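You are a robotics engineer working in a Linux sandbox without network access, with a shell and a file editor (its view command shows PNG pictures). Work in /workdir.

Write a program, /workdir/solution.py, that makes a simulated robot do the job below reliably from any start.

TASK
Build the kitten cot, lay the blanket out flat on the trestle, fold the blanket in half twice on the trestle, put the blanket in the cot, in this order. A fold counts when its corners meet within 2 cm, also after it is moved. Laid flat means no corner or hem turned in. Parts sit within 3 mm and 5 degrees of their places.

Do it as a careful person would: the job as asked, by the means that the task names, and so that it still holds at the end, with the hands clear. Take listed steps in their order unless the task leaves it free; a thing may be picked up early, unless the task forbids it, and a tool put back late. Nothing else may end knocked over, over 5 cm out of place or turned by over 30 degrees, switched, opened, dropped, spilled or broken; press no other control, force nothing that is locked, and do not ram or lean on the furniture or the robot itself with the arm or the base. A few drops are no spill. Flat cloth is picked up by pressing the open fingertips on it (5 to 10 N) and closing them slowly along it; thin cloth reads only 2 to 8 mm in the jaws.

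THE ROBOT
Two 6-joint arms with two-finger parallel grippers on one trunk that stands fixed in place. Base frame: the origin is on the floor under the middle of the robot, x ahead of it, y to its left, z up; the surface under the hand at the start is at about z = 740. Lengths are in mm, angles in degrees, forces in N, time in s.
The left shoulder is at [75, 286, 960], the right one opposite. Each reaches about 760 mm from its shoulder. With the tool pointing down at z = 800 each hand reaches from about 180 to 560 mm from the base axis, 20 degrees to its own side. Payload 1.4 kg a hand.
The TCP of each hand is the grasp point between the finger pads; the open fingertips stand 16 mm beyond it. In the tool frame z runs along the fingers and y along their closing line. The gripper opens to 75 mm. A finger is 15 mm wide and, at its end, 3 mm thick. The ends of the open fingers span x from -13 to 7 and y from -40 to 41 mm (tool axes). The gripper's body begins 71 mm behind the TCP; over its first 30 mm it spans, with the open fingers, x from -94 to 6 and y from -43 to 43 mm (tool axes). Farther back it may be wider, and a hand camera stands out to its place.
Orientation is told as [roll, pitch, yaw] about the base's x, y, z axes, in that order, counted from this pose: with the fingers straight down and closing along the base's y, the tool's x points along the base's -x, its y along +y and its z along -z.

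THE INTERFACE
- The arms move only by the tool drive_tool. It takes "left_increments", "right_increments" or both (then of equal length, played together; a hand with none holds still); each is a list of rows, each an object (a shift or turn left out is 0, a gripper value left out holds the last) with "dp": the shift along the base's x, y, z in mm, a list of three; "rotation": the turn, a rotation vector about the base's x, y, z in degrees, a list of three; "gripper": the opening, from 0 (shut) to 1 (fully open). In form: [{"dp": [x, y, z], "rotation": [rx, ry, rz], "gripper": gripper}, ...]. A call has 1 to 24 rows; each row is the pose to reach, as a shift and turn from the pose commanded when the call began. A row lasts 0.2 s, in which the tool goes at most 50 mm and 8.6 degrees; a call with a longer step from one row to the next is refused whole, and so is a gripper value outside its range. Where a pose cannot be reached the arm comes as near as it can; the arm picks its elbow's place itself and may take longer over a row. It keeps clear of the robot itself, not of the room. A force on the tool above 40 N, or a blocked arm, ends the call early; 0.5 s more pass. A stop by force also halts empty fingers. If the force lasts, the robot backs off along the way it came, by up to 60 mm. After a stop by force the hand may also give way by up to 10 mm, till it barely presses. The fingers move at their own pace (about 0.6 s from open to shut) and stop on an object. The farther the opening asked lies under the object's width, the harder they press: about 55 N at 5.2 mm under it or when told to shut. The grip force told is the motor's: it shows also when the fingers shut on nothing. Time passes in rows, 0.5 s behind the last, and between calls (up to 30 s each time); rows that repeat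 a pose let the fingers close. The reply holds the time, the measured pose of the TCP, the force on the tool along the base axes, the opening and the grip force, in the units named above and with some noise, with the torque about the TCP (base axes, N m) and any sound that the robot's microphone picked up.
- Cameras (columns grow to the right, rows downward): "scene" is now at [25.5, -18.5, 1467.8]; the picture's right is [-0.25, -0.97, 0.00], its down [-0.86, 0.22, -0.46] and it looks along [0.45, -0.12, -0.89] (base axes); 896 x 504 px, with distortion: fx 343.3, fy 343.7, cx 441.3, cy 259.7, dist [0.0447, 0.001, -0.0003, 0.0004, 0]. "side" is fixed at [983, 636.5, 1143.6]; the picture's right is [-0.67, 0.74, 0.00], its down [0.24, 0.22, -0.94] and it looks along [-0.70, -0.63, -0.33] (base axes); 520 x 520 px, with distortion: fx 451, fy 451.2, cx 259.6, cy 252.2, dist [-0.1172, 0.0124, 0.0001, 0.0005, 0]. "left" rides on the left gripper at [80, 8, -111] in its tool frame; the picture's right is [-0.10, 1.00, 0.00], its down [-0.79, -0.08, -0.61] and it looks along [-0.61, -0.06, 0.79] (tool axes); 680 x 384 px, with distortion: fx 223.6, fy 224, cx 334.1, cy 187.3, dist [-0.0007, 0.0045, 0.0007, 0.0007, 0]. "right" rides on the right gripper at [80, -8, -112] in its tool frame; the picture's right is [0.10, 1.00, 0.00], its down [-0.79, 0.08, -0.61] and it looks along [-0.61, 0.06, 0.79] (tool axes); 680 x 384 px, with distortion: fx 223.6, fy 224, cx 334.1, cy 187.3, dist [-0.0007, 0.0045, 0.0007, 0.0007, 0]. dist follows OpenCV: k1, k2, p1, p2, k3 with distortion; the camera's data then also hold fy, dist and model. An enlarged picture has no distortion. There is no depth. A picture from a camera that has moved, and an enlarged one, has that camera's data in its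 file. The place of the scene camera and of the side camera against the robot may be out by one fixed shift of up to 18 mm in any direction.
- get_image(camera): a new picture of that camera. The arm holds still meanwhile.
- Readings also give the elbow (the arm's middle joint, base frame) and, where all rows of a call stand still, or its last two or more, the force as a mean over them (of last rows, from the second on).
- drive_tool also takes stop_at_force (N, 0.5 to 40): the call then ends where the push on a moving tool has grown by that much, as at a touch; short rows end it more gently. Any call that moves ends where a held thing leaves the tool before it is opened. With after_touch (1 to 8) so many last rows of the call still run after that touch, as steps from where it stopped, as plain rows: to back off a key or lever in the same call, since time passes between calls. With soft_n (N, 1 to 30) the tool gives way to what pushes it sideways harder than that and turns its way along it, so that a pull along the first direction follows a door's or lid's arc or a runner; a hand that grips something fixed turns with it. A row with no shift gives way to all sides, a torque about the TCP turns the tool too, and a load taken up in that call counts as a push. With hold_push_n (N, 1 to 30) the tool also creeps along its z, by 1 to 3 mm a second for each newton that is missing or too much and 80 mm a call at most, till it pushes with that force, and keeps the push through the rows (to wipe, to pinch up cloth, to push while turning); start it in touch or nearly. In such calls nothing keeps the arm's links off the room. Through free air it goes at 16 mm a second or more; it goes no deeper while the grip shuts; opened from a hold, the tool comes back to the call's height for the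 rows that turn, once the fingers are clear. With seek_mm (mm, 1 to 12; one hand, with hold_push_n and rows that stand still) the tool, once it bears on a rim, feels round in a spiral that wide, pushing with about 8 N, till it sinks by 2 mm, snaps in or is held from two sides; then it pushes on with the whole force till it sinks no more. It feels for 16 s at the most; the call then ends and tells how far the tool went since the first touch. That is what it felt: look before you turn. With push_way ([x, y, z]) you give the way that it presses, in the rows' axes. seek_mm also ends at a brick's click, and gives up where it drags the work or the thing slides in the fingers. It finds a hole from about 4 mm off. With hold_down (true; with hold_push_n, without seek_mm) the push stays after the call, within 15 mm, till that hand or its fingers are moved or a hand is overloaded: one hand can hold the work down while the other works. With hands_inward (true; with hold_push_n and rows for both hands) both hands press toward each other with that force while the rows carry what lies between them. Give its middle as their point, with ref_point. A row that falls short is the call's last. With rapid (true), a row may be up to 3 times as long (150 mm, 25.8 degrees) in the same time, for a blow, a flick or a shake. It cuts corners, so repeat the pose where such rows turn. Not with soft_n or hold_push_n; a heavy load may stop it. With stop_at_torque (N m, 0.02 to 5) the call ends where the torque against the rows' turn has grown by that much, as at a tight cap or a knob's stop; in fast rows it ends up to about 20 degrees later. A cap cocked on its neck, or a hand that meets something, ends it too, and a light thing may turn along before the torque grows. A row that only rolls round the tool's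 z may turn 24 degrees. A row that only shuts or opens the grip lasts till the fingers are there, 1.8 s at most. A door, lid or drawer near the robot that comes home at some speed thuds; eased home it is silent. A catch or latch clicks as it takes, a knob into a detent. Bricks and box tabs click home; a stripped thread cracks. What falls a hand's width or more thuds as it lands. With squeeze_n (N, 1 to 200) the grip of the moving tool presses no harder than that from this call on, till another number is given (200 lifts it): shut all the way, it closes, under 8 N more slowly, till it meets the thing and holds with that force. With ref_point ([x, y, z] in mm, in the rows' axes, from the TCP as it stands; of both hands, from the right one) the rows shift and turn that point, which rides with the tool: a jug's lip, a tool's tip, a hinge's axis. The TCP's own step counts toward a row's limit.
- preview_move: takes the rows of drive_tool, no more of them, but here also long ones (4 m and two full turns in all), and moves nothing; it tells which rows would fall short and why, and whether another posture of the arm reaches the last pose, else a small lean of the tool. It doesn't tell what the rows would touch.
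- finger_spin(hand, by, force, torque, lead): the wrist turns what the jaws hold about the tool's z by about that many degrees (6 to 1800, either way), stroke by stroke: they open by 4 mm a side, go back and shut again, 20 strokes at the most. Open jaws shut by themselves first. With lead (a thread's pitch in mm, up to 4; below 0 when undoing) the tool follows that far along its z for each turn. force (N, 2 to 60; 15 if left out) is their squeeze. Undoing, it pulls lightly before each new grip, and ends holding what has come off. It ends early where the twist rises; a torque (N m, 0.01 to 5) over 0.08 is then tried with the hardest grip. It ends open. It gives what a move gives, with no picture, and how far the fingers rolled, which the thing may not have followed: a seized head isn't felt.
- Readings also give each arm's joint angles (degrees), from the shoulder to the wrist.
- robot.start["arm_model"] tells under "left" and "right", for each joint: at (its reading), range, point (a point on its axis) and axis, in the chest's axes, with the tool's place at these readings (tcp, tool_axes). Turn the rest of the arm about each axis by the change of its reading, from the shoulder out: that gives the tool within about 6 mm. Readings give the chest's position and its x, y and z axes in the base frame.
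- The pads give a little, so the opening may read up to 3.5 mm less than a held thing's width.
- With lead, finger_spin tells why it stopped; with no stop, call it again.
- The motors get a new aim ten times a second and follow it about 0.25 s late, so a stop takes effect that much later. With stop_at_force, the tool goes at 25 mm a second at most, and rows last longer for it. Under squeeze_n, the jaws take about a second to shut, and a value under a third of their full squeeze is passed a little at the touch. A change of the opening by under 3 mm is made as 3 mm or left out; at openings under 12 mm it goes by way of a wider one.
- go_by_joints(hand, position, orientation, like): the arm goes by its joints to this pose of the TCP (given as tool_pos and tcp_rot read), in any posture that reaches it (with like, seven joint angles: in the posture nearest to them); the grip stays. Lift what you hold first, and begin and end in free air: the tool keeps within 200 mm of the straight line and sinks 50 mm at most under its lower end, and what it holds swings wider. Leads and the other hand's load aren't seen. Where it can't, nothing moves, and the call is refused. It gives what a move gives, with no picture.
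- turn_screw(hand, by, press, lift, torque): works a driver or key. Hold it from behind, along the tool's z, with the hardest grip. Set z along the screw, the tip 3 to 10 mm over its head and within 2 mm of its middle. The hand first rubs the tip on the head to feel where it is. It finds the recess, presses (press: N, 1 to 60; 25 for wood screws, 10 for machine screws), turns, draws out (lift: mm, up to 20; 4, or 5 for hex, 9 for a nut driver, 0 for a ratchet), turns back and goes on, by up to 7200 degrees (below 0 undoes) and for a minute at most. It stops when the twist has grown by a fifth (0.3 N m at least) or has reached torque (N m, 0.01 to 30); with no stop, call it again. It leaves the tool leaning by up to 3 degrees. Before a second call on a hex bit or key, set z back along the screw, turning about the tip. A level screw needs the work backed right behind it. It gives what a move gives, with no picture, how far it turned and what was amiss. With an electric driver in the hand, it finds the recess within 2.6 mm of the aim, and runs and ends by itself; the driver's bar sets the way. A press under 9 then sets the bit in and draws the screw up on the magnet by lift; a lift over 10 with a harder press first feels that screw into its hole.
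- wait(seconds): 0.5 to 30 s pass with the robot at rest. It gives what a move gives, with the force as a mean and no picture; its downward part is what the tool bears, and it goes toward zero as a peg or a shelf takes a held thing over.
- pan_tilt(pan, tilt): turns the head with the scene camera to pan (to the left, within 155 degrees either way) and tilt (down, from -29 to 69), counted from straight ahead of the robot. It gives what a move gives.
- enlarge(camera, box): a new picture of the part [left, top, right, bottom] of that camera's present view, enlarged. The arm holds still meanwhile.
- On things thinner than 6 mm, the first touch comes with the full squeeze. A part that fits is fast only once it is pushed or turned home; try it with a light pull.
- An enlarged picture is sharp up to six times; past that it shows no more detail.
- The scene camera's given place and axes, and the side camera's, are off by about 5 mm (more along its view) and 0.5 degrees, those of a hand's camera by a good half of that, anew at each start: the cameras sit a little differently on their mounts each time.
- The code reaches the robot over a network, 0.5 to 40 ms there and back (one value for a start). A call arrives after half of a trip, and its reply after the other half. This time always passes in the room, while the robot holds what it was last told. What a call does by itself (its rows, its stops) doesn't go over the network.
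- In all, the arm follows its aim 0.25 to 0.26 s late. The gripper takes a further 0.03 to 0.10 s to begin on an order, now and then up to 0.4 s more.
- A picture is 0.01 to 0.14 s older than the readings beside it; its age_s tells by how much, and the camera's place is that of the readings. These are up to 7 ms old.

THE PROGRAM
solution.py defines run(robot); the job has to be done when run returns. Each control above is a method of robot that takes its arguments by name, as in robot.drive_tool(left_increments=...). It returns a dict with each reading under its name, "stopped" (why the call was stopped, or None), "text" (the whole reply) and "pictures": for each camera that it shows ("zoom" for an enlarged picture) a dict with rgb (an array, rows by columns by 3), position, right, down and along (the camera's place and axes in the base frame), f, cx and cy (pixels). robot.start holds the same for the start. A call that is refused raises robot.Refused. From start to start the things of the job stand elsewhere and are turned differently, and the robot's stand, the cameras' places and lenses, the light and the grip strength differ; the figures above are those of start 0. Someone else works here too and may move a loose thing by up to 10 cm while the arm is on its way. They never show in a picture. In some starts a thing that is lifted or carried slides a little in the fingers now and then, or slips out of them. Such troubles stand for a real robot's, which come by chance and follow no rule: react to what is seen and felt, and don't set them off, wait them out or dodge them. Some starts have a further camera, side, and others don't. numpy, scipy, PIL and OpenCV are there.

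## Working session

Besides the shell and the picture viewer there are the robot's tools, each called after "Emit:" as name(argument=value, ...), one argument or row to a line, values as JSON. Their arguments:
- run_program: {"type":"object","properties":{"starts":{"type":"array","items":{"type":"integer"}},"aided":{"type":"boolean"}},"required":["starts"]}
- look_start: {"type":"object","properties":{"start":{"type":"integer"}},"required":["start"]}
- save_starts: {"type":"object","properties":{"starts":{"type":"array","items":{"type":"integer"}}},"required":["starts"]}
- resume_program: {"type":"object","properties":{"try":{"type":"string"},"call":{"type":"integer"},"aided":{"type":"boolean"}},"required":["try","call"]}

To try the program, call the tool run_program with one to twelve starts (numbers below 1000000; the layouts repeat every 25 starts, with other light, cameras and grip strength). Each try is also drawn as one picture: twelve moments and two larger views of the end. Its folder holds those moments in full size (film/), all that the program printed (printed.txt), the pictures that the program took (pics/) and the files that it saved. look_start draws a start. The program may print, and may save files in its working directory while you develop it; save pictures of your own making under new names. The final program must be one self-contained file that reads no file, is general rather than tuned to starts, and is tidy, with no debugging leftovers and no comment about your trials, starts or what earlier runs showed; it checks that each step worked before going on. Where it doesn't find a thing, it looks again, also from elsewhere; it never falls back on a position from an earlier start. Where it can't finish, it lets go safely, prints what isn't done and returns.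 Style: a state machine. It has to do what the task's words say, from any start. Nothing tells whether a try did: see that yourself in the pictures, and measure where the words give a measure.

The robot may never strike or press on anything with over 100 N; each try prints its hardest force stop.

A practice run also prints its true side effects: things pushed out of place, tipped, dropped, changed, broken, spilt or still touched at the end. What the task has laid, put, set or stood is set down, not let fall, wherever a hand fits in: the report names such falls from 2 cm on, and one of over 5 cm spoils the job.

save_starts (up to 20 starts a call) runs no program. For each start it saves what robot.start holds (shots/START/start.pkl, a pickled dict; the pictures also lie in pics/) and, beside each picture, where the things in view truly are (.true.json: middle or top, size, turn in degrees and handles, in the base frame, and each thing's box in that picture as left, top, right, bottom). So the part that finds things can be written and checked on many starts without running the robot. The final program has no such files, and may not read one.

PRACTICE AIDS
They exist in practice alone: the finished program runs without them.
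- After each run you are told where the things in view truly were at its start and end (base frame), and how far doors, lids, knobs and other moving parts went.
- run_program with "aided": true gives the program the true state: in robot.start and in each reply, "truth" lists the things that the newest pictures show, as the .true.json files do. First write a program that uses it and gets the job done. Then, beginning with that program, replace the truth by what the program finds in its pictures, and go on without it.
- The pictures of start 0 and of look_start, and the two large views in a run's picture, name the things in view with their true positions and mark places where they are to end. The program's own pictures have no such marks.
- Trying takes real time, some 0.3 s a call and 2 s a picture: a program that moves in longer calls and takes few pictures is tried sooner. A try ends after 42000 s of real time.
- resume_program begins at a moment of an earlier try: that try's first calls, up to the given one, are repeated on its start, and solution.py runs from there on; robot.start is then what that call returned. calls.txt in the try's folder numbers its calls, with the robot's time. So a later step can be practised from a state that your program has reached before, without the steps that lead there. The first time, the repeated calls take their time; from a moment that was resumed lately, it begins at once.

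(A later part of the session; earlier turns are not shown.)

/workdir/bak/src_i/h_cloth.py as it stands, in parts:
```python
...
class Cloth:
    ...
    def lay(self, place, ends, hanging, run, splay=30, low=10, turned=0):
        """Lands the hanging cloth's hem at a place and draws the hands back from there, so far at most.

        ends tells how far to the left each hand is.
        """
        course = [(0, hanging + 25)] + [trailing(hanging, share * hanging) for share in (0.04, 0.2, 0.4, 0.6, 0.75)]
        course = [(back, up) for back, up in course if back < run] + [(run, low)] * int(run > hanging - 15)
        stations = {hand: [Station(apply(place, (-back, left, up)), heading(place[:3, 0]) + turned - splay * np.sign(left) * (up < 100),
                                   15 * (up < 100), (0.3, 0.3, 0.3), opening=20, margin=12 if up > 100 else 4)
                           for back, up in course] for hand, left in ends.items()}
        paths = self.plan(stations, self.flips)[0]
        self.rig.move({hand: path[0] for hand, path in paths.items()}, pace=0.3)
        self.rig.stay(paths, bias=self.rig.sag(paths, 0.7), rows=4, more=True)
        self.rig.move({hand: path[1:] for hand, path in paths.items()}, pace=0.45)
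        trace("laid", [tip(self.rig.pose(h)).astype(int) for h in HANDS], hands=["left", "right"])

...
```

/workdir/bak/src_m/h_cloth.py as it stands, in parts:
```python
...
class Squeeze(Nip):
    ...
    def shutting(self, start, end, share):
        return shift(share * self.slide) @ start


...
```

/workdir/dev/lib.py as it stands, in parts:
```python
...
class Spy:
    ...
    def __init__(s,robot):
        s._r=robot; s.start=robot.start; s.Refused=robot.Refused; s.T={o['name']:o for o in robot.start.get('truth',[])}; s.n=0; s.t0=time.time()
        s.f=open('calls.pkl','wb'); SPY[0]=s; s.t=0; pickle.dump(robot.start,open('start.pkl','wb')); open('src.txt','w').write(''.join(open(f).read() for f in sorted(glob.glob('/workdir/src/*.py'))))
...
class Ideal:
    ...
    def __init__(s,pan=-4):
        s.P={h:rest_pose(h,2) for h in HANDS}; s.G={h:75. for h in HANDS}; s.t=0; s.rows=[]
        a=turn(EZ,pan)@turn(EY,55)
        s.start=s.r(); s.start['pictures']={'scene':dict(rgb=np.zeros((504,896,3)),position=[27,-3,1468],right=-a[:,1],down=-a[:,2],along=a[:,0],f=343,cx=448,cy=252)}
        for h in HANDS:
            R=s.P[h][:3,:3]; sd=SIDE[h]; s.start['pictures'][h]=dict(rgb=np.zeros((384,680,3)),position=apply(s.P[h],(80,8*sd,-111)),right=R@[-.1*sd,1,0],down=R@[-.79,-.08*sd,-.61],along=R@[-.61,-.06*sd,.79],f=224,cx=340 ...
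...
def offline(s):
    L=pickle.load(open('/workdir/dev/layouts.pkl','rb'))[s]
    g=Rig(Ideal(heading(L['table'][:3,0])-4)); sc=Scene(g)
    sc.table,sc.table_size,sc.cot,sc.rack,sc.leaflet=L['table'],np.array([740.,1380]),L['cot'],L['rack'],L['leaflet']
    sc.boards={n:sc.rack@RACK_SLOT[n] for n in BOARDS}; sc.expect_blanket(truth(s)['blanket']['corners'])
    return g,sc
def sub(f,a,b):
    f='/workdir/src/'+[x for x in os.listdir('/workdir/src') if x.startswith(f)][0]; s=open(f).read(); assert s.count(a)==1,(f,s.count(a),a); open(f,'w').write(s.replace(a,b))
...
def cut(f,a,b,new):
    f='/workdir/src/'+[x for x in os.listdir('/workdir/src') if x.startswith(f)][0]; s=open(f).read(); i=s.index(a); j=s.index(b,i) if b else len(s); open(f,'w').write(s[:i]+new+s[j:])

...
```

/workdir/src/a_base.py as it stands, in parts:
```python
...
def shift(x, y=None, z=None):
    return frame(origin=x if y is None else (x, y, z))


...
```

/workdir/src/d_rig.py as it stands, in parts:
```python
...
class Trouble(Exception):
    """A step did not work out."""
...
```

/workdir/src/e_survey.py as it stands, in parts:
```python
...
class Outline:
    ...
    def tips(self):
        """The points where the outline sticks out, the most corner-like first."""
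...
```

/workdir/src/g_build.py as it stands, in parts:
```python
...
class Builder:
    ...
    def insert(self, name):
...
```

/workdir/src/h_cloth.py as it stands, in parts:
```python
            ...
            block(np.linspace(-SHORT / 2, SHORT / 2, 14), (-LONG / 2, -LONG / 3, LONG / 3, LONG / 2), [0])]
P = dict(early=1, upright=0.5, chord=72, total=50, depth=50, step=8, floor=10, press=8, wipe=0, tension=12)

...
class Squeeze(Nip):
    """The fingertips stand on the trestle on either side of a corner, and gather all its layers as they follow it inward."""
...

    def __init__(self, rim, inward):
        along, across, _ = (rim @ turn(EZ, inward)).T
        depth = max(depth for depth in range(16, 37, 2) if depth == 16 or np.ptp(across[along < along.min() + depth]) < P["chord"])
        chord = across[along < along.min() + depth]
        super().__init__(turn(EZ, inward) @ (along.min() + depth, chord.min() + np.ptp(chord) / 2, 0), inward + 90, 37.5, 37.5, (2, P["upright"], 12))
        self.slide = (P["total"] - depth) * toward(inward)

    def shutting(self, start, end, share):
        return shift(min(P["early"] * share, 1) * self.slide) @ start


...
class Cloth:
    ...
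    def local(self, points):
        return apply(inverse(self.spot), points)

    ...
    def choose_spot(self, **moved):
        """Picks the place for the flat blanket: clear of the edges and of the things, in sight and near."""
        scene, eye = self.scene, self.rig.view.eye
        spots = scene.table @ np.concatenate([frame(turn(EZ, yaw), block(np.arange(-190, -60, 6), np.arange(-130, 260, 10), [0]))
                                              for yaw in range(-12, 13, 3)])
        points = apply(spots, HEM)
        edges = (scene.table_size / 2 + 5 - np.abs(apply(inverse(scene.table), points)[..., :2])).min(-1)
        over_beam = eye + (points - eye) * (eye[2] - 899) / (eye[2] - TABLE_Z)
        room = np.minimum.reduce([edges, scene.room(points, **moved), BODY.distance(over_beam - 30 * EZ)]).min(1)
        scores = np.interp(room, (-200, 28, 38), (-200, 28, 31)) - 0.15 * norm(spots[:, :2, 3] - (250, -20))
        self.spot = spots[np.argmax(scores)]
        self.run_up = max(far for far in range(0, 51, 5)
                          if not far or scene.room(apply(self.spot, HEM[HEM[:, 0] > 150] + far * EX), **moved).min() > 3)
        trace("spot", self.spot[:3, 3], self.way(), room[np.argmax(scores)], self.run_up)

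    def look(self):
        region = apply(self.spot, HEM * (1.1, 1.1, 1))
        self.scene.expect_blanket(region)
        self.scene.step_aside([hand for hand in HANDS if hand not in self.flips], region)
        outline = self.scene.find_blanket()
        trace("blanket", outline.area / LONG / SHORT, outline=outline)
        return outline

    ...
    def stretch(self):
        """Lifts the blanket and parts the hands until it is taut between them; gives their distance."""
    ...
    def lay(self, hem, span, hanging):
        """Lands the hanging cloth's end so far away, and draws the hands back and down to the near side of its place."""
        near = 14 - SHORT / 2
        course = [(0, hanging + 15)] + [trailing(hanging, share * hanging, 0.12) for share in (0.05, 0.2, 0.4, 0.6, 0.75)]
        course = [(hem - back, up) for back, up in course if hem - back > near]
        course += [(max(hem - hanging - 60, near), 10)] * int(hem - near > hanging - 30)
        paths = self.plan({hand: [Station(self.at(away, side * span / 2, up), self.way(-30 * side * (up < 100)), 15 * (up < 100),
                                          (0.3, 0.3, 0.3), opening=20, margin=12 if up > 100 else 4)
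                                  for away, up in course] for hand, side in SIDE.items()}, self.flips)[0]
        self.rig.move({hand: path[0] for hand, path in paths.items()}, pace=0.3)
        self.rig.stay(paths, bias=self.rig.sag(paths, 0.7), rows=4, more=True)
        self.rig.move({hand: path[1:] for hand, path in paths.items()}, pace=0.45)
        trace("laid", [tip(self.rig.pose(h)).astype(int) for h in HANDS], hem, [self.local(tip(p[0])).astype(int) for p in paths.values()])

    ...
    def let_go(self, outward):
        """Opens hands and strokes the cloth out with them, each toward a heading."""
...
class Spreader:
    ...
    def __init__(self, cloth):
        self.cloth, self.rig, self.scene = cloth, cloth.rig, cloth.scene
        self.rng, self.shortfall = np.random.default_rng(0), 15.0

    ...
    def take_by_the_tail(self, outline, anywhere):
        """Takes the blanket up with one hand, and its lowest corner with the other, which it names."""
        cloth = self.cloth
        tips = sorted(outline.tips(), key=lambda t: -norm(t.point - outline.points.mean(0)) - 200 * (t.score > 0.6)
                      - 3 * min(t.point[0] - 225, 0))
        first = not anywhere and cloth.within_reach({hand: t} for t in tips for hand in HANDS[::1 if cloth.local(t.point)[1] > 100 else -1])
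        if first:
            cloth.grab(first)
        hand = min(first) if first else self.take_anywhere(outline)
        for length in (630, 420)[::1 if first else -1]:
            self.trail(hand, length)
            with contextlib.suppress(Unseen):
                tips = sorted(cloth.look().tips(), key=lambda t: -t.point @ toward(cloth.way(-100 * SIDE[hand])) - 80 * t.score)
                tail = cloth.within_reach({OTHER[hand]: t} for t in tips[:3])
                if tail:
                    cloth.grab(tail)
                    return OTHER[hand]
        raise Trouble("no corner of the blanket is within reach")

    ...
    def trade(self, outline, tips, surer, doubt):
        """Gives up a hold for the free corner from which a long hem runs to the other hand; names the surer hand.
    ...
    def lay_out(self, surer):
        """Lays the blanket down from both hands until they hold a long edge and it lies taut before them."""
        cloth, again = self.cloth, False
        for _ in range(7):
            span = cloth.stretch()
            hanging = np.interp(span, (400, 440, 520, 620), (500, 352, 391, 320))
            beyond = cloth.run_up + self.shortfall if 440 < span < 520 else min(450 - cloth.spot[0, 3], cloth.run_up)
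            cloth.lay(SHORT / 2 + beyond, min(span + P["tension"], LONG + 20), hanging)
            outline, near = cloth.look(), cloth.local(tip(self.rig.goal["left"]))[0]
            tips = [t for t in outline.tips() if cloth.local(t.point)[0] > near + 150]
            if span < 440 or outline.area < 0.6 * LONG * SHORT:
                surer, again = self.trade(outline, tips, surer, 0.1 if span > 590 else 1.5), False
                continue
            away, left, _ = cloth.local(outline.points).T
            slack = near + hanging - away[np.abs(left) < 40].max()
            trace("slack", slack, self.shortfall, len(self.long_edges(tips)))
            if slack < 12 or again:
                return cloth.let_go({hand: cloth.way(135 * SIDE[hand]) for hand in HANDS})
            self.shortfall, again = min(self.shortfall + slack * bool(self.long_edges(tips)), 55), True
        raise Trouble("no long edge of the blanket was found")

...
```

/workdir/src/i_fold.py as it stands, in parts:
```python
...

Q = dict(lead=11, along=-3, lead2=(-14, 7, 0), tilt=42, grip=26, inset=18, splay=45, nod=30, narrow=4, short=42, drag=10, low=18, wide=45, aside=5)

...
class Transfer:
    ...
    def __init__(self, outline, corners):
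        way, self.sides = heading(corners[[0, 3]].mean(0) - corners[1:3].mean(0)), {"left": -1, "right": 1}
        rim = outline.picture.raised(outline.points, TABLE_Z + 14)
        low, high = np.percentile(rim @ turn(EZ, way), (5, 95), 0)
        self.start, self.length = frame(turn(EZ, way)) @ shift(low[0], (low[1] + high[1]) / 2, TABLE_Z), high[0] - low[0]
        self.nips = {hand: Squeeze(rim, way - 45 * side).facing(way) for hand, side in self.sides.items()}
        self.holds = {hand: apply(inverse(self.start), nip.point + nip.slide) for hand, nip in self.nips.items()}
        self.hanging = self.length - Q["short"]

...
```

```bash
cd /workdir && cat src/e_survey.py src/c_room.py
```

```text
# ---------------------------------------------------------------- finding the things

HAND_MARKS = np.array([(0, 38, 0), (0, -38, 0), (86, 0, -120)], float)
STANDING = ((0.01, 0.01, 5), (20, 20, 0.05))
RESTS = [np.array(q, float) for q in ((135, 35, 55, 80, 0, 0), (-15, 5, 80, 75, 0, 0), (100, -12, 95, 80, 0, 0))]


def rest_pose(hand, which=0):
    return tool_pose(hand, RESTS[which] * (SIDE[hand], 1, 1, 1, 1, 1))


def colour_masks(picture):
    red, blue = tints(picture.rgb)
    light = cv2.GaussianBlur(picture.rgb[..., 1], (0, 0), 0.8)
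    green = (red < -0.11) & (blue > -0.42) & (blue < -0.04)
    level = np.median(light[green]) if green.any() else 100.0
    return {"green": green, "lawn": (red < 0) & (blue < -0.45),
            "wood": (red > 0.13) & (red < 0.5) & (blue < -0.3),
            "cloth": (red > 0.17) & (blue > -0.14) & (red + blue > 0.17),
            "white": (np.abs(red - 0.02) < 0.11) & (blue > -0.26) & (light > min(1.05 * level, 150))}


def largest(mask, share=1.0):
    """The largest patch of a mask, with those that have a given share of its size."""
    labels = ndimage.label(mask)[0]
    sizes = np.bincount(labels.ravel(), mask.ravel())
    return (sizes >= max(share * sizes.max(), 1))[labels]


def opened(mask, size):
    return cv2.morphologyEx(mask.view(np.uint8), cv2.MORPH_OPEN, np.ones((size, size), np.uint8)).view(bool)


class Outline:
    """The blanket's silhouette, laid onto the trestle: points 2 mm apart, counter-clockwise."""

    def __init__(self, picture, on_table, needed=True, level=TABLE_Z + 4):
        self.picture, self.points = picture, np.zeros((0, 3))
        mask = opened(colour_masks(picture)["cloth"], 3).view(np.uint8)
        mask = cv2.morphologyEx(mask, cv2.MORPH_CLOSE, np.ones((3, 3), np.uint8))
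        rims = [picture.on_level(rim[:, 0], level) for rim in
                cv2.findContours(mask, cv2.RETR_EXTERNAL, cv2.CHAIN_APPROX_NONE)[0] if len(rim) > 60]
        rims = [rim for rim in rims if on_table(rim).mean() > 0.5 and abs(enclosed(rim)) > 8000]
        if rims:
            rim = max(rims, key=lambda rim: abs(enclosed(rim)))
            rim = ndimage.gaussian_filter1d(rim if enclosed(rim) > 0 else rim[::-1], 1.5, axis=0, mode="wrap")
            rim = np.r_[rim, rim[:1]]
            run = np.r_[0, np.cumsum(norm(np.diff(rim, axis=0)))]
            self.points = np.stack([np.interp(np.arange(0, run[-1] - 1, 2.0), run, c) for c in rim.T], 1)
            self.area = enclosed(self.points)
            self.outward = np.cross(unit(np.roll(self.points, -3, 0) - np.roll(self.points, 3, 0)), EZ)
        elif needed:
            raise Unseen("the blanket is not in sight")

    def tips(self):
        """The points where the outline sticks out, the most corner-like first."""
        points, tips = self.points, []
        bend = turning(points, 12)
        for index in np.flatnonzero((bend == ndimage.maximum_filter1d(bend, 21, mode="wrap")) & (bend > 35)):
            near = (index + np.arange(-4, 5)) % len(points)
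            tips.append(Tip(points, near[np.argmax(turning(points, 4)[near])]))
        return sorted(tips, key=lambda tip: -tip.score)

    def follow(self, old, part, guess):
        """The slide, near a guess, that lays a part of an older outline onto this one where it borders on the trestle."""
        bare = sample(colour_masks(self.picture)["green"].astype(np.float32), self.picture.pixels(self.points + 6 * self.outward)) > 0.5
        for reach in (60, 40, 25, 15, 8, 4, 3, 3):
            points, outward = apply(guess, old.points[part]), old.outward[part] @ guess[:3, :3].T
            offsets, middle = self.points - points[:, None], points.mean(0)
            faces = bare & (np.abs(np.cross(offsets, outward[:, None])[..., 2]) < 1.3) & (outward @ self.outward.T > 0.85)
            misses = np.where(faces, (offsets * outward[:, None]).sum(-1), 1e6)
            misses = misses[np.arange(len(points)), np.abs(misses).argmin(1)]
            slopes = np.c_[outward[:, :2], np.radians(np.cross(points - middle, outward)[:, 2])]
            weighted = slopes.T / (1 + (misses / reach) ** 2) ** 2
            x, y, angle = np.linalg.solve(weighted @ slopes + np.eye(3), weighted @ misses)
            guess = shift(middle + (x, y, 0)) @ frame(turn(EZ, angle)) @ shift(-middle) @ guess
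        trace("follow", apply(guess, old.points[part].mean(0)) - old.points[part].mean(0), heading(guess[:3, 0]), np.linalg.eigvalsh(weighted @ slopes))
        if np.linalg.eigvalsh(weighted @ slopes)[0] < 4:
            raise Unseen("too little of the blanket's hem is in sight")
        return guess

    def hem(self, corner, goal):
        """For what share of 30 cm a hem can be followed from a corner toward a point, on the trestle or on other layers."""
        along, runs = unit(at_height(goal - corner, 0)), np.arange(30, 330, 5)
        red = np.log(cv2.GaussianBlur(self.picture.rgb[..., 0], (0, 0), 1.2) + 5)
        strip = sample(red, self.picture.pixels(corner + runs[:, None, None] * along + np.arange(-122, 123)[:, None] * np.cross(EZ, along)))
        steps = ndimage.maximum_filter1d(np.clip(np.abs(strip[:, 4:] - strip[:, :-4]) / 0.03 - 1, 0, 1), 7, 1)
        slants, bows = block(np.arange(-80, 81, 2), np.arange(-80, 81, 8), [0]).T[:2, :, None]
        return steps[np.arange(len(runs)), (120 + runs / 330 * (slants + bows * (1 - runs / 330))).astype(int)].mean(1).max()


class Tip:
    """A point of an outline, with the two edges that meet there and how much it looks like a true corner."""

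    def __init__(self, points, index):
        self.index, self.point = index, points[index]
        arms = [points[(index + way * np.arange(2, 16)) % len(points)] for way in (1, -1)]
        self.edges = unit([arm[-4:].mean(0) - arm[:4].mean(0) for arm in arms])
        self.inward = heading(self.edges.sum(0))
        self.angle = np.degrees(np.arccos(self.edges[0] @ self.edges[1]))
        self.bow = max(np.abs(np.cross(edge, arm - arm.mean(0))[:, 2]).max() for edge, arm in zip(self.edges, arms))
        self.score = np.exp(-((self.angle - 88) / 22) ** 2 - (self.bow / 1.5) ** 2)


def turning(points, span):
    """By how many degrees a closed line turns left over a span of points on either side."""
    before, after = points - np.roll(points, span, 0), np.roll(points, -span, 0) - points
    return np.degrees(np.arctan2(np.cross(before, after)[:, 2], (before * after).sum(1)))


def enclosed(points):
    return np.cross(points, np.roll(points, -1, 0))[:, 2].sum() / 2


class Scene:
    """Where the things of the job are, as far as they have been seen."""

    def __init__(self, rig):
        self.rig = rig
        self.table = self.table_size = self.cot = self.leaflet = self.rack = self.heap = None
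        self.boards, self.seated, self.sightings = {}, [], {hand: [] for hand in HANDS}

    def boxes(self, *left_out):
        items = [(pose, np.concatenate(BOARDS[name])) for name, pose in self.boards.items() if name not in left_out]
        if self.cot is not None and "cot" not in left_out:
            items += [(self.cot, part) for part in COT_BOXES]
        if self.heap is not None and "blanket" not in left_out:
            items.append(self.heap)
        if self.rack is not None and "rack" not in left_out:
            items.append((self.rack, RACK))
        if self.leaflet is not None and "leaflet" not in left_out:
            items.append((self.leaflet @ frame(turn(EX, -26.6)), block((-210, 210), (0, 110), (0, 297))))
        return BODY + Boxes(items + ([] if "table" in left_out else TABLE_TOP.items))

    def room(self, points, **moved):
        """How far points on the trestle are from the things that stand on it, some of which may be thought of as moved."""
        things = ((moved.get(name, getattr(self, name)), part) for name, part in (("cot", COT_RIM), ("rack", RACK), ("leaflet", LEAFLET[0])))
        return Boxes((pose, np.r_[part - 500 * EZ, part + 500 * EZ]) for pose, part in things if pose is not None).distance(points)

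    def rest(self, hands=HANDS, which=0):
        self.rig.travel({hand: rest_pose(hand, which) for hand in hands}, self.boxes())

    def step_aside(self, hands, points):
        """Moves arms as little as it takes for the head camera to see the points."""
        rig, goals = self.rig, {}
        for hand in hands:
            if sight(rig.view.eye, points, rig.balls(hand)).min() > 12:
                continue
            now = rig.posture(hand)
            joints = np.array([(SIDE[hand] * swing, *bends, 0, np.clip(now[5] + SIDE[hand] * swing - now[0], -100, 100))
                               for swing in range(-40, 146, 5)
                               for bends in ((-12, 110, 70), (10, 95, 65), (35, 60, 70), (60, 30, 60))], float)
            balls = arm_balls(hand, joints)
            costs = (np.abs(joints - now).max(1) + 6 * np.maximum(15 - sight(rig.view.eye, points, balls).min(1), 0)
                     + 1e3 * (np.minimum(clearance(balls, self.boxes()), between(balls, rig.balls(OTHER[hand]))) < 35))
            goals[hand] = tool_pose(hand, joints[np.argmin(costs)])
        if goals:
            rig.travel(goals, self.boxes())

    def make_way(self, hand, poses):
        """Takes the other arm out of the way of a hand that is to go to these poses."""
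        rig = self.rig
        balls = arm_balls(hand, solve_arm(hand, np.asarray(poses))[0], load=rig.load[hand])
        for which in (2, 0):
            if between(balls, rig.balls(OTHER[hand])).min() < 80:
                self.rest([OTHER[hand]], which)

    def close_up(self, subjects, points, camera="scene"):
        """A close-up of some things, in which the robot and the other boards count as hidden."""
        rig = self.rig
        picture = rig.close_up(points, 8, camera)
        solids = [apply(pose, part * (1.02, 1.6, 1.03)) for name, pose in self.boards.items() if name not in subjects
                  for part in BOARDS[name]]
        for hand in HANDS:
            if "cot" in subjects and len(rig.load[hand]):
                solids.append(apply(rig.pose(hand), rig.load[hand][:, None, :3] + block(*[(-8, 8)] * 3)).reshape(-1, 3))
            picture.hidden |= shade(picture, arm_balls(hand, rig.joints(hand), rig.gap(hand)), 3 if hand == camera else 9)
        picture.hidden |= fill(picture, solids + ([] if camera in HANDS else [BEAM + 3 * EX]))
        return picture

    def view_from(self, hand, name, pose):
        """Views of a board over the cot by a hand's camera, whose place is taken from the cot."""
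        solids = [apply(pose, part) for part in BOARDS[name]]
        picture = self.close_up([name], np.concatenate([apply(self.cot, COT_RIM), *solids]), hand)
        seen, support = fit_shape([(picture, wooden(picture), COT)], self.cot, (25, 8), (1, 6), solids, 1.0)
        trace("view", support, (inverse(self.cot) @ seen)[:3, 3], turn_vector((inverse(self.cot) @ seen)[:3, :3]))
        if support < 0.5:
            return []
        picture.pose = self.cot @ inverse(seen) @ picture.pose
        face = [part[part[:, 1] * apply(inverse(pose), picture.eye)[1] > 0] for part in BOARDS[name]]
        return [(picture, looks(picture), parts) for parts in (face, BOARDS[name])]

    def see_board(self, name, guess, loose, lookout=None):
        """The pose of a board near a guess, or None; a second view may come from the lookout hand."""
        picture = self.close_up([name], apply(guess, np.concatenate(BOARDS[name])))
        picture.hidden |= fill(picture, [apply(pose, solid) for pose, solid in ((self.rack, RACK), (self.leaflet, LEAFLET[0]))
                                         if pose is not None])
        views = [(picture, colourless(picture), BOARDS[name])] + (self.view_from(lookout, name, guess) if lookout else [])
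        sides = [apply(self.cot, part) for part in COT_BOXES[1:]]
        for picture, _, _ in views:
            picture.hidden |= fill(picture, [side for side in sides if apply(inverse(guess), side)[:, 2].max() > 0
                                             and guess[2, 3] < TABLE_Z + POST_TOP + 25])
        pose, support = fit_shape(views, guess, (24, 6), loose, swelling=1.0)
        trace("board", name, support, (inverse(guess) @ pose)[:3, 3], turn_vector((inverse(guess) @ pose)[:3, :3]), board=name, pose=inverse(self.cot) @ pose, show=(picture, BOARDS[name], pose))
        return pose if support > (0.7 if len(views) > 1 else 0.55) else None

    def balance_colours(self):
        """Scales the colours so that the robot's own grey beam has none."""
        view = self.rig.view
        pixels = view.pixels(block(np.linspace(60, 135, 12), np.linspace(-200, 200, 40), [900]))
        colour = np.median(sample(cv2.blur(view.rgb, (5, 5)), pixels[view.shows(pixels, 3)]), 0)
        if np.isfinite(colour).all():
            self.rig.gains = self.rig.gains * np.clip(colour[1] / colour, 0.8, 1.25)

    def find_table(self, view):
        top = largest(opened(colour_masks(view)["green"], 5), 0.06)
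        if top.sum() < 0.04 * top.size:
            return False
        rim = np.concatenate(cv2.findContours(top.view(np.uint8), cv2.RETR_EXTERNAL, cv2.CHAIN_APPROX_NONE)[0])
        centre, size, angle = cv2.minAreaRect(view.on_level(rim[:, 0], TABLE_Z)[:, :2].astype(np.float32))
        angle += 90 * (size[0] > size[1])
        angle += 180 * (toward(angle)[:2] @ centre < 0)
        self.table, self.table_size = frame(turn(EZ, angle), at_height(centre, TABLE_Z)), np.sort(size)
        return True

    def face_table(self):
        """Turns the head to the trestle, where it then stays."""
        rig = self.rig
        for pan in (None, 0, 50, -50):
            if pan is not None:
                rig.reading = rig.robot.pan_tilt(pan=pan, tilt=55)
            if self.find_table(rig.look()):
                ahead = unit(at_height(self.table[:3, 3], 0)) + self.table[:3, 0]
                rig.reading = rig.robot.pan_tilt(pan=float(heading(ahead)) - 4, tilt=55)
                if self.find_table(rig.look()):
                    return
        raise Unseen("the trestle is not in sight")

    def places(self, step, inset):
        x, y = self.table_size / 2 - inset
        return apply(self.table, block(np.arange(-x, x, step), np.arange(-y, y, step), [0]))

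    def evidence(self, colour, against, hidden=()):
        """+1 where the head camera shows a colour, -1 where it shows one that speaks against it, else 0."""
        view = self.rig.view
        masks = colour_masks(view)
        unseen = fill(view, [BEAM, *hidden])
        for hand in HANDS:
            unseen |= shade(view, self.rig.balls(hand), 6)
            shoulder, elbow = arm_points(hand, self.rig.joints(hand))[0][:2]
            unseen |= shade(view, (np.linspace(shoulder, elbow, 8), np.full(8, 40)))
        return (masks[colour].astype(np.float32) - np.any([masks[name] for name in ("green", "lawn", *against)], 0)) * ~unseen

    def behind_leaflet(self):
        return [] if self.leaflet is None else [apply(self.leaflet, LEAFLET[0] * (1.04, 1.1, 1.03) + (0, -8, 0))]
< truncated lines 258-261 >
...S[name] for name in self.seated})

    def find_cot(self):
        """Measures the cot where it is expected, or else searches the trestle for it."""
        best = 0.5, None
        for guess in (self.cot, None):
            if guess is None:
                guess, _ = search_shape(self.rig.look(), COT, self.evidence("wood", () if self.seated else ("white", "cloth"), self.behind_leaflet()),
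                                        self.places(30, 120), np.arange(0, 180, 10))
                old = self.table[:3, 0] if self.cot is None else self.cot[:3, 1]
                guess = guess @ frame(turn(EZ, 180 * (guess[:3, 1] @ old < 0)))
            picture = self.close_up(("cot", *self.seated), apply(guess, np.concatenate(COT)))
            for reach in (30, 50):
                boards = [apply(guess @ SEATS[name], part * (1.02, 1.6, 1.03)) for name in self.seated for part in BOARDS[name]]
                guess, support = fit_shape([(picture, wooden(picture), COT)], guess, (reach, 10),
                                           (2, 20) if self.cot is None else STANDING, boards)
                trace("cot", guess[:3, 3], heading(guess[:3, 0]), support)
                best = max(best, (support, guess), key=lambda found: found[0])
                if support > 0.8:
                    return self.expect_cot(guess)
        if best[1] is None:
            raise Unseen("the cot is not in sight")
        self.expect_cot(best[1])

    def level_camera(self):
        """Corrects the head camera so that the cot stands level on the trestle."""
        rig = self.rig
        change = shift(rig.view.eye) @ frame(turn(np.degrees(np.cross(self.cot[:3, 2], EZ)))) @ shift(-rig.view.eye)
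        change = shift(0, 0, TABLE_Z - (change @ self.cot)[2, 3]) @ change
        rig.correction, rig.view.pose, self.cot = (change @ pose for pose in (rig.correction, rig.view.pose, self.cot))

    def find_leaflet(self):
        view = self.rig.view
        yaws = heading(self.table[:3, 0]) - 90 + np.arange(-48, 49, 8)
        pose, score = search_shape(view, LEAFLET, self.evidence("white", ["cloth"]), self.places(25, 130), yaws)
        if score > 0.4:
            pose, support = fit_shape([(view, colourless(view), LEAFLET)], pose, (40, 12), STANDING)
            trace("leaflet", pose[:3, 3], heading(pose[:3, 0]), score, support)
            self.leaflet = pose

    def find_rack(self, names):
        """Finds the rack by the boards that still stand in it."""
        parts = [apply(RACK_SLOT[name], part) for name in names for part in BOARDS[name]]
        hidden = [apply(pose, part) for name, pose in self.boards.items() if name not in names for part in BOARDS[name]]
        view = self.rig.view
        evidence = self.evidence("white", ["cloth"], hidden + self.behind_leaflet())
        evidence *= fill(view, [apply(self.table, block(*[(-s / 2 + 8, s / 2 - 8) for s in self.table_size], [0]))])
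        places = self.places(14, 60)
        near = cv2.dilate(opened(evidence > 0, 2).view(np.uint8), np.ones((31, 31), np.uint8))
        places = places[sample(near, view.pixels(places + 50 * EZ)) > 0]
        if not len(places):
            return False
        pose, score = search_shape(view, parts, evidence, places, np.arange(0, 360, 6))
        picture = self.rig.close_up(apply(pose, np.concatenate(parts)), 8)
        pose, support = fit_shape([(picture, colourless(picture), parts)], pose, (14, 5), ((0.2, 0.2, 4), (15, 15, 1)))
        trace("rack", pose[:3, 3], heading(pose[:3, 0]), score, support)
        if support > 0.55:
            self.rack = pose
            self.boards.update({name: pose @ RACK_SLOT[name] for name in names})
        return support > 0.55

    def seek_rack(self, names):
        for which in range(len(RESTS)):
            if which:
                self.rest(which=which)
                self.rig.look()
            if self.find_rack(names):
                return
        raise Unseen("the boards are not in sight")

    def find_empty_rack(self):
        """Measures the empty rack where it was last seen, or else searches around that place."""
        self.step_aside(HANDS, apply(self.rack, RACK))
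        for guess in (self.rack, None):
            if guess is None:
                places = self.places(14, 40)
                guess, _ = search_shape(self.rig.look(), EMPTY_RACK, self.evidence("wood", ("white", "cloth"), [apply(self.cot, np.concatenate(COT))]),
                                        places[norm(places - self.rack[:3, 3]) < 260], heading(self.rack[:3, 0]) + np.arange(-80, 81, 10))
            picture = self.close_up(["rack"], apply(guess, RACK * (1.4, 1.6, 1)))
            guess, support = fit_shape([(picture, wooden(picture), EMPTY_RACK)], guess, (24, 8), STANDING)
            trace("empty rack", guess[:3, 3], heading(guess[:3, 0]), support)
            if support > 0.45:
                self.rack = guess
                return
        raise Unseen("the rack is not in sight")

    def see_hand(self, hand, reach):
        """The pose of a hand as the head camera sees it, or None."""
        rig = self.rig
        pose = rig.pose(hand)
        parts, rest = gripper_shape(hand, rig.gap(hand))
        picture = rig.close_up(apply(pose, np.concatenate(parts)), 16)
        pose, support = fit_shape([(picture, dark_grey(picture), parts)], pose, (reach,), (3, 8),
                                  [apply(pose, part) for part in rest])
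        pose, support = fit_shape([(picture, dark_grey(picture), parts)], pose, (reach / 2, 5), (3, 8),
                                  [apply(pose, part) for part in rest])
        trace("hand", hand, pose[:3, 3] - rig.pose(hand)[:3, 3], support)
        return pose if support > 0.65 else None

    def showing_postures(self, hand, count):
        """Varied postures over the work in which the head camera sees the fingers and the hand's camera."""
        rig, eye, rng = self.rig, self.rig.view.eye, np.random.default_rng(count)
        spots = apply(self.table, rng.uniform((-330, -480, 60), (60, 420, 230), (40000, 3)))
        turns = Rotation.from_euler("xyz", rng.uniform(-1, 1, (len(spots), 3)) * (50, 60, 130), True).as_matrix()
        poses = frame(turns @ DOWN, spots)
        joints, slack = rig.solve(hand, poses)
        joints, poses = joints[slack > 12], poses[slack > 12]
        marks = apply(poses, HAND_MARKS)
        behind = eye + (marks - eye) * (eye[2] - TABLE_Z) / (eye[2] - marks[..., 2:])
        facing = np.einsum("nij,ni->nj", poses[:, :3, :3], unit(eye - poses[:, :3, 3]))
        centres, radii = arm_balls(hand, joints, fingers=False)
        joints = joints[self.on_table(behind, 40).all(1)
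                        & ((behind[..., 0] > 240) | (np.abs(behind[..., 1]) > 620)).all(1)
                        & (facing[:, 2] > -0.75) & (np.abs(facing[:, 1]) < 0.75)
                        & (sight(eye, behind, (centres[:, :-2], radii[:-2])).min(1) > 22)
                        & (sight(eye, behind, rig.balls(OTHER[hand])).min(1) > 30)
                        & (clearance(arm_balls(hand, joints), self.boxes()) > 40)]
        spread = np.c_[joints[:, 3:] * (1, 1, 0.5), tool_pose(hand, joints)[:, :3, 3] / 3]
        chosen = [np.argmin(norm(spread - spread.mean(0)))]
        while len(chosen) < count:
            nearest = np.min([norm(spread - spread[i]) for i in chosen], 0)
            chosen.append(np.argsort(nearest)[int(0.97 * len(nearest))])
        trace("postures", hand, len(joints))
        tour = [rig.joints(hand)]
        while chosen:
            tour.append(joints[chosen.pop(int(np.argmin(np.abs(joints[chosen] - tour[-1]).max(1))))])
        return tour[1:]

    def check_hand(self, hand, reach=14):
        """Adds a sighting of a hand, if there is one to be had, and refits its arm's calibration."""
        rig, seen = self.rig, self.see_hand(hand, reach)
        if seen is None:
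            return
        marks = apply(seen, HAND_MARKS)
        self.sightings[hand].append((rig.told(hand), marks))
        told, marks = map(np.array, zip(*self.sightings[hand]))
        rays = unit(marks - rig.view.eye)

        def misses(values):
            error = apply(tool_pose(hand, Calibration(hand, values).joints(told)), HAND_MARKS) - marks - 3.0 * rays
            error -= 0.7 * rays * (error * rays).sum(-1, keepdims=True)
            return np.r_[np.ravel(error / (1 + (error / 3) ** 2) ** 0.25) / 1.5, values / Calibration.SPREAD]

        fit = optimize.least_squares(misses, rig.calibration[hand].values, x_scale=Calibration.SPREAD)
        trace("calibration", hand, len(told), fit.x[:9], fit.cost)
        aim = rig.calibration[hand].told(rig.posture(hand))
        rig.calibration[hand] = Calibration(hand, fit.x)
        rig.goal[hand] = tool_pose(hand, rig.calibration[hand].joints(aim))

    def calibrate(self):
        """Shows each hand to the head camera in several postures."""
        rig = self.rig
        for hand in HANDS:
            for count in (7, 10):
                if len(self.sightings[hand]) < 5:
                    for posture in self.showing_postures(hand, count):
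                        rig.travel({hand: tool_pose(hand, posture)}, self.boxes(), {hand: 75}, more=True)
                        rig.stay([hand])
                        self.check_hand(hand, 40 if len(self.sightings[hand]) < 3 else 20)
            if len(self.sightings[hand]) < 4:
                raise Trouble("the %s hand was not seen well enough" % hand)
            self.rest([hand], 2)

    def find_blanket(self):
        """The blanket's outline, from a close-up of where it was or else from a search of the trestle."""
        rig = self.rig
        for search in (self.heap is None, True):
            if search:
                around = Outline(rig.look(), self.on_table).points
            else:
                around = apply(self.heap[0], self.heap[1] * (1, 1, 0))
            picture = rig.close_up(around, 14)
            outline = Outline(picture, self.on_table, search)
            if len(outline.points) and picture.shows(picture.pixels(outline.points), 3).all():
                break
        self.expect_blanket(outline.points)
        return outline

    def expect_blanket(self, points):
        centre, size, angle = cv2.minAreaRect(np.asarray(points)[:, :2].astype(np.float32))
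        self.heap = (frame(turn(EZ, angle), at_height(centre, TABLE_Z)),
                     block(*[(-s / 2, s / 2) for s in size], (0, 75)))

    def on_table(self, points, inset=0.0):
        return (np.abs(apply(inverse(self.table), points)[..., :2]) < self.table_size / 2 - inset).all(-1)

    def survey(self):
        self.balance_colours()
        self.rest()
        self.face_table()
        self.find_cot()
        self.level_camera()
        self.find_table(self.rig.view)
        self.find_leaflet()
        self.find_blanket()
        self.seek_rack(list(BOARDS))
        self.rest(which=2)
        self.calibrate()


# ---------------------------------------------------------------- clearances

class Boxes:
    """A set of obstacles, each given as a pose and the points that it spans there."""

    def __init__(self, items):
        self.items = list(items)

    def __add__(self, other):
        return Boxes(self.items + other.items)

    def distance(self, points):
        nearest = np.full(np.shape(points)[:-1], 1e3)
        for pose, corners in self.items:
            low, high = corners.min(0), corners.max(0)
            beyond = np.abs(apply(inverse(pose), points) - (low + high) / 2) - (high - low) / 2
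            nearest = np.minimum(nearest, norm(np.maximum(beyond, 0)) + np.minimum(beyond.max(-1), 0))
        return nearest

    def solids(self):
        return [apply(pose, corners) for pose, corners in self.items]


BEAM = block((-100, 160), (-402, 402), (840, 900))
BODY = Boxes((np.eye(4), part) for part in (block((-100, 180), (-420, 420), (815, 915)),
                                            block((-90, 0), (-45, 45), (0, 1600)),
                                            block((-90, 80), (-80, 100), (1430, 1600))))
TABLE_TOP = Boxes([(np.eye(4), block((-2000, 2000), (-2000, 2000), (0, TABLE_Z)))])
FINGER_BALLS = np.array([(0, 2, 11, 5), (-5, 3, -2, 8), (-5, 6, -24, 11), (-28, 5, -20, 9),
                         (-8, 11, -48, 14), (-45, 11, -46, 14), (-82, 11, -52, 14)], float)
HAND_BALLS = np.array([(-15, 25, -78, 22), (-15, -25, -78, 22), (-73, 25, -80, 25), (-73, -25, -80, 25),
                       (-44, 0, -115, 34), (-50, 0, -166, 44), (86, 0, -120, 22), (40, 0, -120, 12)], float)
LINK_BALLS = np.array([(0, 0.25, 0, 36), (0, 0.45, 0, 36), (0, 0.65, 0, 38), (0, 0.83, 0, 43), (1, 0, 0, 48),
                       (1, 0.14, 30, 48), (1, 0.28, 48, 52), (1, 0.47, 35, 40), (1, 0.65, 22, 33),
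                       (1, 0.82, 11, 33), (2, 0, 0, 45), (2, 0.85, 45, 34)])


def hand_balls(gap):
    return np.concatenate([HAND_BALLS] + [(FINGER_BALLS + (0, gap / 2, 0, 0)) * (1, s, 1, 1) for s in (-1, 1)])


def arm_balls(hand, joints, gap=75.0, load=(), fingers=True):
    """Centres and radii of balls that cover the arm, its hand and a load (balls in the tool's frame)."""
    points, pose = arm_points(hand, joints)
    local = np.r_[hand_balls(gap) if fingers else HAND_BALLS, np.reshape(load, (-1, 4))]
    link, share = LINK_BALLS[:, 0].astype(int), LINK_BALLS[:, 1:2]
    spans = np.diff(points, axis=-2)[..., link, :]
    crooks = np.cross(unit(spans), about(2, np.radians(joints[..., :1]))[..., 1])
    centres = points[..., link, :] + share * spans + LINK_BALLS[:, 2:3] * crooks
    return np.concatenate([centres, apply(pose, local[:, :3])], -2), np.r_[LINK_BALLS[:, 3], local[:, 3]]


def clearance(balls, boxes):
    return (boxes.distance(balls[0]) - balls[1]).min(-1)


def between(first, second):
    """The least distance between two sets of balls."""
    distances = norm(first[0][..., :, None, :] - second[0][..., None, :, :])
    return (distances - first[1][:, None] - second[1]).min((-1, -2))


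def sight(eye, points, balls):
    """For each point, by how much the line of sight to it passes the balls."""
    rays, centres = unit(points - eye), balls[0] - eye
    along = np.clip(rays @ np.swapaxes(centres, -1, -2), 40, norm(points - eye)[..., None])
    return (norm(centres[..., None, :, :] - along[..., None] * rays[..., None, :]) - balls[1]).min(-1)


def shade(picture, balls, grow=0.0):
    """The pixels that balls hide."""
    mask = np.zeros(picture.size[::-1], np.uint8)
    ahead = (balls[0] - picture.eye) @ picture.pose[:3, 2] > balls[1] + grow + 10
    for centre, radius in zip(balls[0][ahead], balls[1][ahead]):
        ray = unit(centre - picture.eye)
        across = unit(np.cross(ray, picture.pose[:3, 0] + 0.01))
        rim = Rotation.from_rotvec(np.outer(np.arange(12) * np.pi / 6, ray)).apply(across * (radius + grow))
        cv2.fillConvexPoly(mask, hull_of(picture, centre + rim)[1].astype(np.int32), 1)
    return mask.view(bool)
```

```bash
cd /workdir && cp -r src bak/src_n && cat > /tmp/e.py <<'EOF'
import sys; sys.path.insert(0,'/workdir/dev')
from lib import *
sub('h','P = dict(early=1, upright=0.5, chord=72, total=50,','P = dict(chord=58, total=50,')
sub('h','def __init__(self, rim, inward):','def __init__(self, rim, inward, widest):')
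sub('h','< P["chord"])','< widest)')
sub('h','(2, P["upright"], 12)','(2, 0.5, 12)')
sub('h','shift(min(P["early"] * share, 1) * self.slide)','shift(share * self.slide)')
sub('i','Squeeze(rim, way - 45 * side)','Squeeze(rim, way - 45 * side, P["chord"] if side > 0 else 70)')
sub('h','range(0, 51, 5)','range(0, 61, 5)')
sub('h','self.rng, self.shortfall = np.random.default_rng(0), 15.0','self.rng = np.random.default_rng(0)')
cut('h','        cloth, again = self.cloth, False','        raise Trouble("no long edge','''        cloth = self.cloth
        for _ in range(7):
            span = cloth.stretch()
            hanging = np.interp(span, (400, 440, 520, 620), (500, 352, 391, 320))
            beyond = cloth.run_up + 5 if 440 < span < 520 else min(450 - cloth.spot[0, 3], cloth.run_up, 50)
            cloth.lay(SHORT / 2 + beyond, min(span + P["tension"], LONG + 20), hanging)
            outline, near = cloth.look(), cloth.local(tip(self.rig.goal["left"]))[0]
            if span > 440 and outline.area > 0.6 * LONG * SHORT:
                return cloth.let_go({hand: cloth.way(135 * SIDE[hand]) for hand in HANDS})
            surer = self.trade(outline, [t for t in outline.tips() if cloth.local(t.point)[0] > near + 150], surer, 0.1 if span > 590 else 1.5)
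''')
sub('h','[(0, hanging + 15)]','[(0, hanging + 25)]')
sub('i','lead2=(-14, 7, 0)','lead2=(-6, -3, 0)')
EOF
python3 /tmp/e.py; for s in 15 16 19 2 12 4; do echo == $s; grep -A14 "STATE FOLD_TWICE" runs/076_start$s/log.txt | grep -E "pressed|pinched|fold |#|flap" | cut -c1-330; done
```

```text
== 15
[96 t=205.6 r=824] fold {'left': 1, 'right': -1} {'left': array([ 513.7, -304.1,  740. ]), 'right': array([ 315.6, -290.5,  740. ])} 
[99 t=221.8 r=845] pressed [(array([-0.6,  1.5,  0.6]), array([ 0.1, -0.3, -0.9])), (array([-2.5, -1.1,  4.8]), array([ 0.4,  0.4, -0.8]))] 
[103 t=226.2 r=874] pinched [('l', 4.2, array([ 0,  0, 39])), ('r', 0.0, array([-3,  0, 40]))] CORNER [[-3, 8, 5], [-5, 19, 7]] CORNER [[99, 99, 4]] d018_pinched.jpg
[110 t=243.6 r=947] fold {'left': 1, 'right': -1} {'left': array([ 514.8, -292. ,  740. ]), 'right': array([ 317.2, -275.7,  740. ])} 
[113 t=259.2 r=966] pressed [(array([-0.5,  1.5,  0.7]), array([ 0.1, -0.3, -0.9])), (array([-1.7,  0.2,  4.9]), array([ 0.5,  0.4, -0.8]))] 
[117 t=264.1 r=999] pinched [('l', 6.5, array([-3,  0, 38])), ('r', 0.0, array([-2, -2, 37]))] CORNER [[-7, 7, 13], [-12, 18, 22]] CORNER [[94, 96, 14]] d020_pinched.jpg
== 16
[139 t=296.9 r=1264] fold {'left': 1, 'right': -1} {'left': array([ 508.8, -307.7,  740. ]), 'right': array([ 314.4, -289.2,  740. ])} 
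[142 t=311.0 r=1284] pressed [(array([-0. ,  0. ,  0.2]), array([ 0.1, -0.3, -1. ])), (array([-1.1, -1.3,  6.2]), array([ 0.4,  0.4, -0.8]))] 
   # 143 drive_tool 313.6 ['stopped in row 10 (right hand): the force on the tool passed its limit at 40 N (the readings are from after the stop); the commanded pose is now the measured one']
[148 t=316.4 r=1317] pinched [('l', 6.7, array([ 9, 10, 44])), ('r', 0.0, array([-34,  22,  47]))] CORNER [[-6, 7, -1], [-16, 21, 19]] CORNER [[134, 117, -4]] d023_pinched.jpg
   # 149 drive_tool 317.9 ['left hand out of reach, approached as far as the arm can: row 4 (row 4: the arm would meet the other arm; short by 3.0 mm and 0.0 degrees)']
   # 153 drive_tool 323.0 ['right hand out of reach, approached as far as the arm can: row 5 (row 5: the arm would meet the other arm; short by 7.0 mm and 0.0 degrees)']
[157 t=330.6 r=1347] fold {'left': 1, 'right': -1} {'left': array([ 511. , -298.2,  740. ]), 'right': array([ 313.1, -286.9,  740. ])} 
[160 t=344.1 r=1364] pressed [(array([0.3, 1.6, 0.1]), array([ 0.1, -0.3, -0.9])), (array([-2.3,  0.4,  7.1]), array([ 0.4,  0.4, -0.8]))] 
[164 t=348.6 r=1394] pinched [('l', 3.9, array([-2,  3, 42])), ('r', 2.9, array([-2, -1, 36]))] CORNER [[-5, 2, 2], [-11, 12, 13]] CORNER [[89, 105, 8]] d025_pinched.jpg
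[166 t=350.6 r=1406] flap left 28.91 tip [6, -27, 19] hem [19, 19, 20] 
[166 t=350.6 r=1406] flap right 28.61 tip [7, 20, 24] hem [None, None, None] 
== 19
[81 t=163.0 r=574] fold {'left': 1, 'right': -1} {'left': array([ 538.6, -280.6,  740. ]), 'right': array([ 339.1, -279.8,  740. ])} 
[84 t=177.2 r=592] pressed [(array([ 0.4,  0.3, -1.2]), array([ 0. , -0.2, -1. ])), (array([-1.5,  0.2,  3.8]), array([ 0.4,  0.4, -0.8]))] 
   # 85 drive_tool 179.1 ['stopped in row 8 (right hand): the force on the tool passed its limit at 40 N (the readings are from after the stop); the commanded pose is now the measured one']
[91 t=187.4 r=651] pinched [('l', 3.9, array([ 6, 15, 42])), ('r', 5.7, array([-25,  18,  48]))] CORNER [[1, -3, 8], [0, 12, 8]] CORNER [[110, 99, 2]] d015_pinched.jpg
[93 t=189.1 r=660] flap left 23.70 tip [9, -26, 20] hem [24, 25, 23] 
[93 t=189.1 r=660] flap right 19.40 tip [7, 18, 25] hem [None, None, None] 
== 2
[101 t=220.2 r=919] fold {'left': 1, 'right': -1} {'left': array([ 500.2, -284.3,  740. ]), 'right': array([ 302.3, -276.3,  740. ])} 
[104 t=234.0 r=937] pressed [(array([ 0.4,  0.6, -0.3]), array([ 0.1, -0.3, -1. ])), (array([-1.8, -1.6,  3.9]), array([ 0.5,  0.5, -0.8]))] 
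[108 t=238.6 r=975] pinched [('l', 6.1, array([-1, -2, 43])), ('r', 6.6, array([ 0, -2, 37]))] CORNER [[-4, -9, 0], [-14, 6, 15]] CORNER [[75, 93, 5]] d020_pinched.jpg
[110 t=240.5 r=986] flap left 28.85 tip [8, -22, 24] hem [19, 18, 17] 
[110 t=240.5 r=986] flap right 25.39 tip [5, 19, 25] hem [None, None, None] 
== 12
[76 t=151.5 r=607] fold {'left': 1, 'right': -1} {'left': array([ 517.1, -307.9,  740. ]), 'right': array([ 319.3, -296. ,  740. ])} 
[79 t=164.0 r=622] pressed [(array([-0.6,  0.3,  0.2]), array([ 0.1, -0.3, -1. ])), (array([ 0.6, -1.6,  3.3]), array([ 0.4,  0.3, -0.9]))] 
[83 t=168.6 r=649] pinched [('l', 5.3, array([-2,  1, 42])), ('r', 5.7, array([-2, -2, 39]))] CORNER [[-2, 0, 7], [-10, 22, 17]] CORNER [[87, 97, 10]] d015_pinched.jpg
[85 t=170.5 r=659] flap left 28.62 tip [7, -22, 26] hem [21, 19, 18] 
[85 t=170.5 r=659] flap right 23.39 tip [9, 20, 22] hem [None, None, None] 
== 4
[348 t=495.3 r=1142] fold {'left': 1, 'right': -1} {'left': array([ 501.2, -336.3,  740. ]), 'right': array([ 307.1, -315.6,  740. ])} 
[350 t=506.2 r=1158] pressed [(array([-2.3,  2. , -1.8]), array([ 0.1, -0.3, -0.9])), (array([-3.1, -0.5,  2.6]), array([ 0.4,  0.3, -0.9]))] 
[354 t=510.5 r=1192] pinched [('l', 3.2, array([-1, -1, 40])), ('r', 6.2, array([ 1,  0, 40]))] CORNER [[9, -5, 4], [4, 13, 10]] CORNER [[78, 82, 4]] d057_pinched.jpg
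[356 t=512.5 r=1207] flap left 29.47 tip [9, -25, 20] hem [18, 16, 17] 
[356 t=512.5 r=1207] flap right 19.40 tip [7, 20, 18] hem [None, None, None] 
[441 t=693.3 r=1980] fold {'left': 1, 'right': -1} {'left': array([ 506.3, -283.3,  740. ]), 'right': array([ 309.1, -280.8,  740. ])} 
[444 t=706.0 r=1995] pressed [(array([-1.1,  1.9, -2.6]), array([ 0.1, -0.3, -1. ])), (array([-1.6, -1.5,  3.4]), array([ 0.4,  0.4, -0.8]))] 
[448 t=710.4 r=2024] pinched [('l', 6.5, array([-4,  0, 38])), ('r', 3.0, array([ 0, -2, 36]))] CORNER [[10, 5, 0], [0, 15, 20]] CORNER [[88, 75, 2]] d076_pinched.jpg
[450 t=712.3 r=2034] flap left 29.34 tip [7, -22, 23] hem [27, 31, 33] 
[450 t=712.3 r=2035] flap right 32.19 tip [7, 19, 24] hem [None, None, None] 
```

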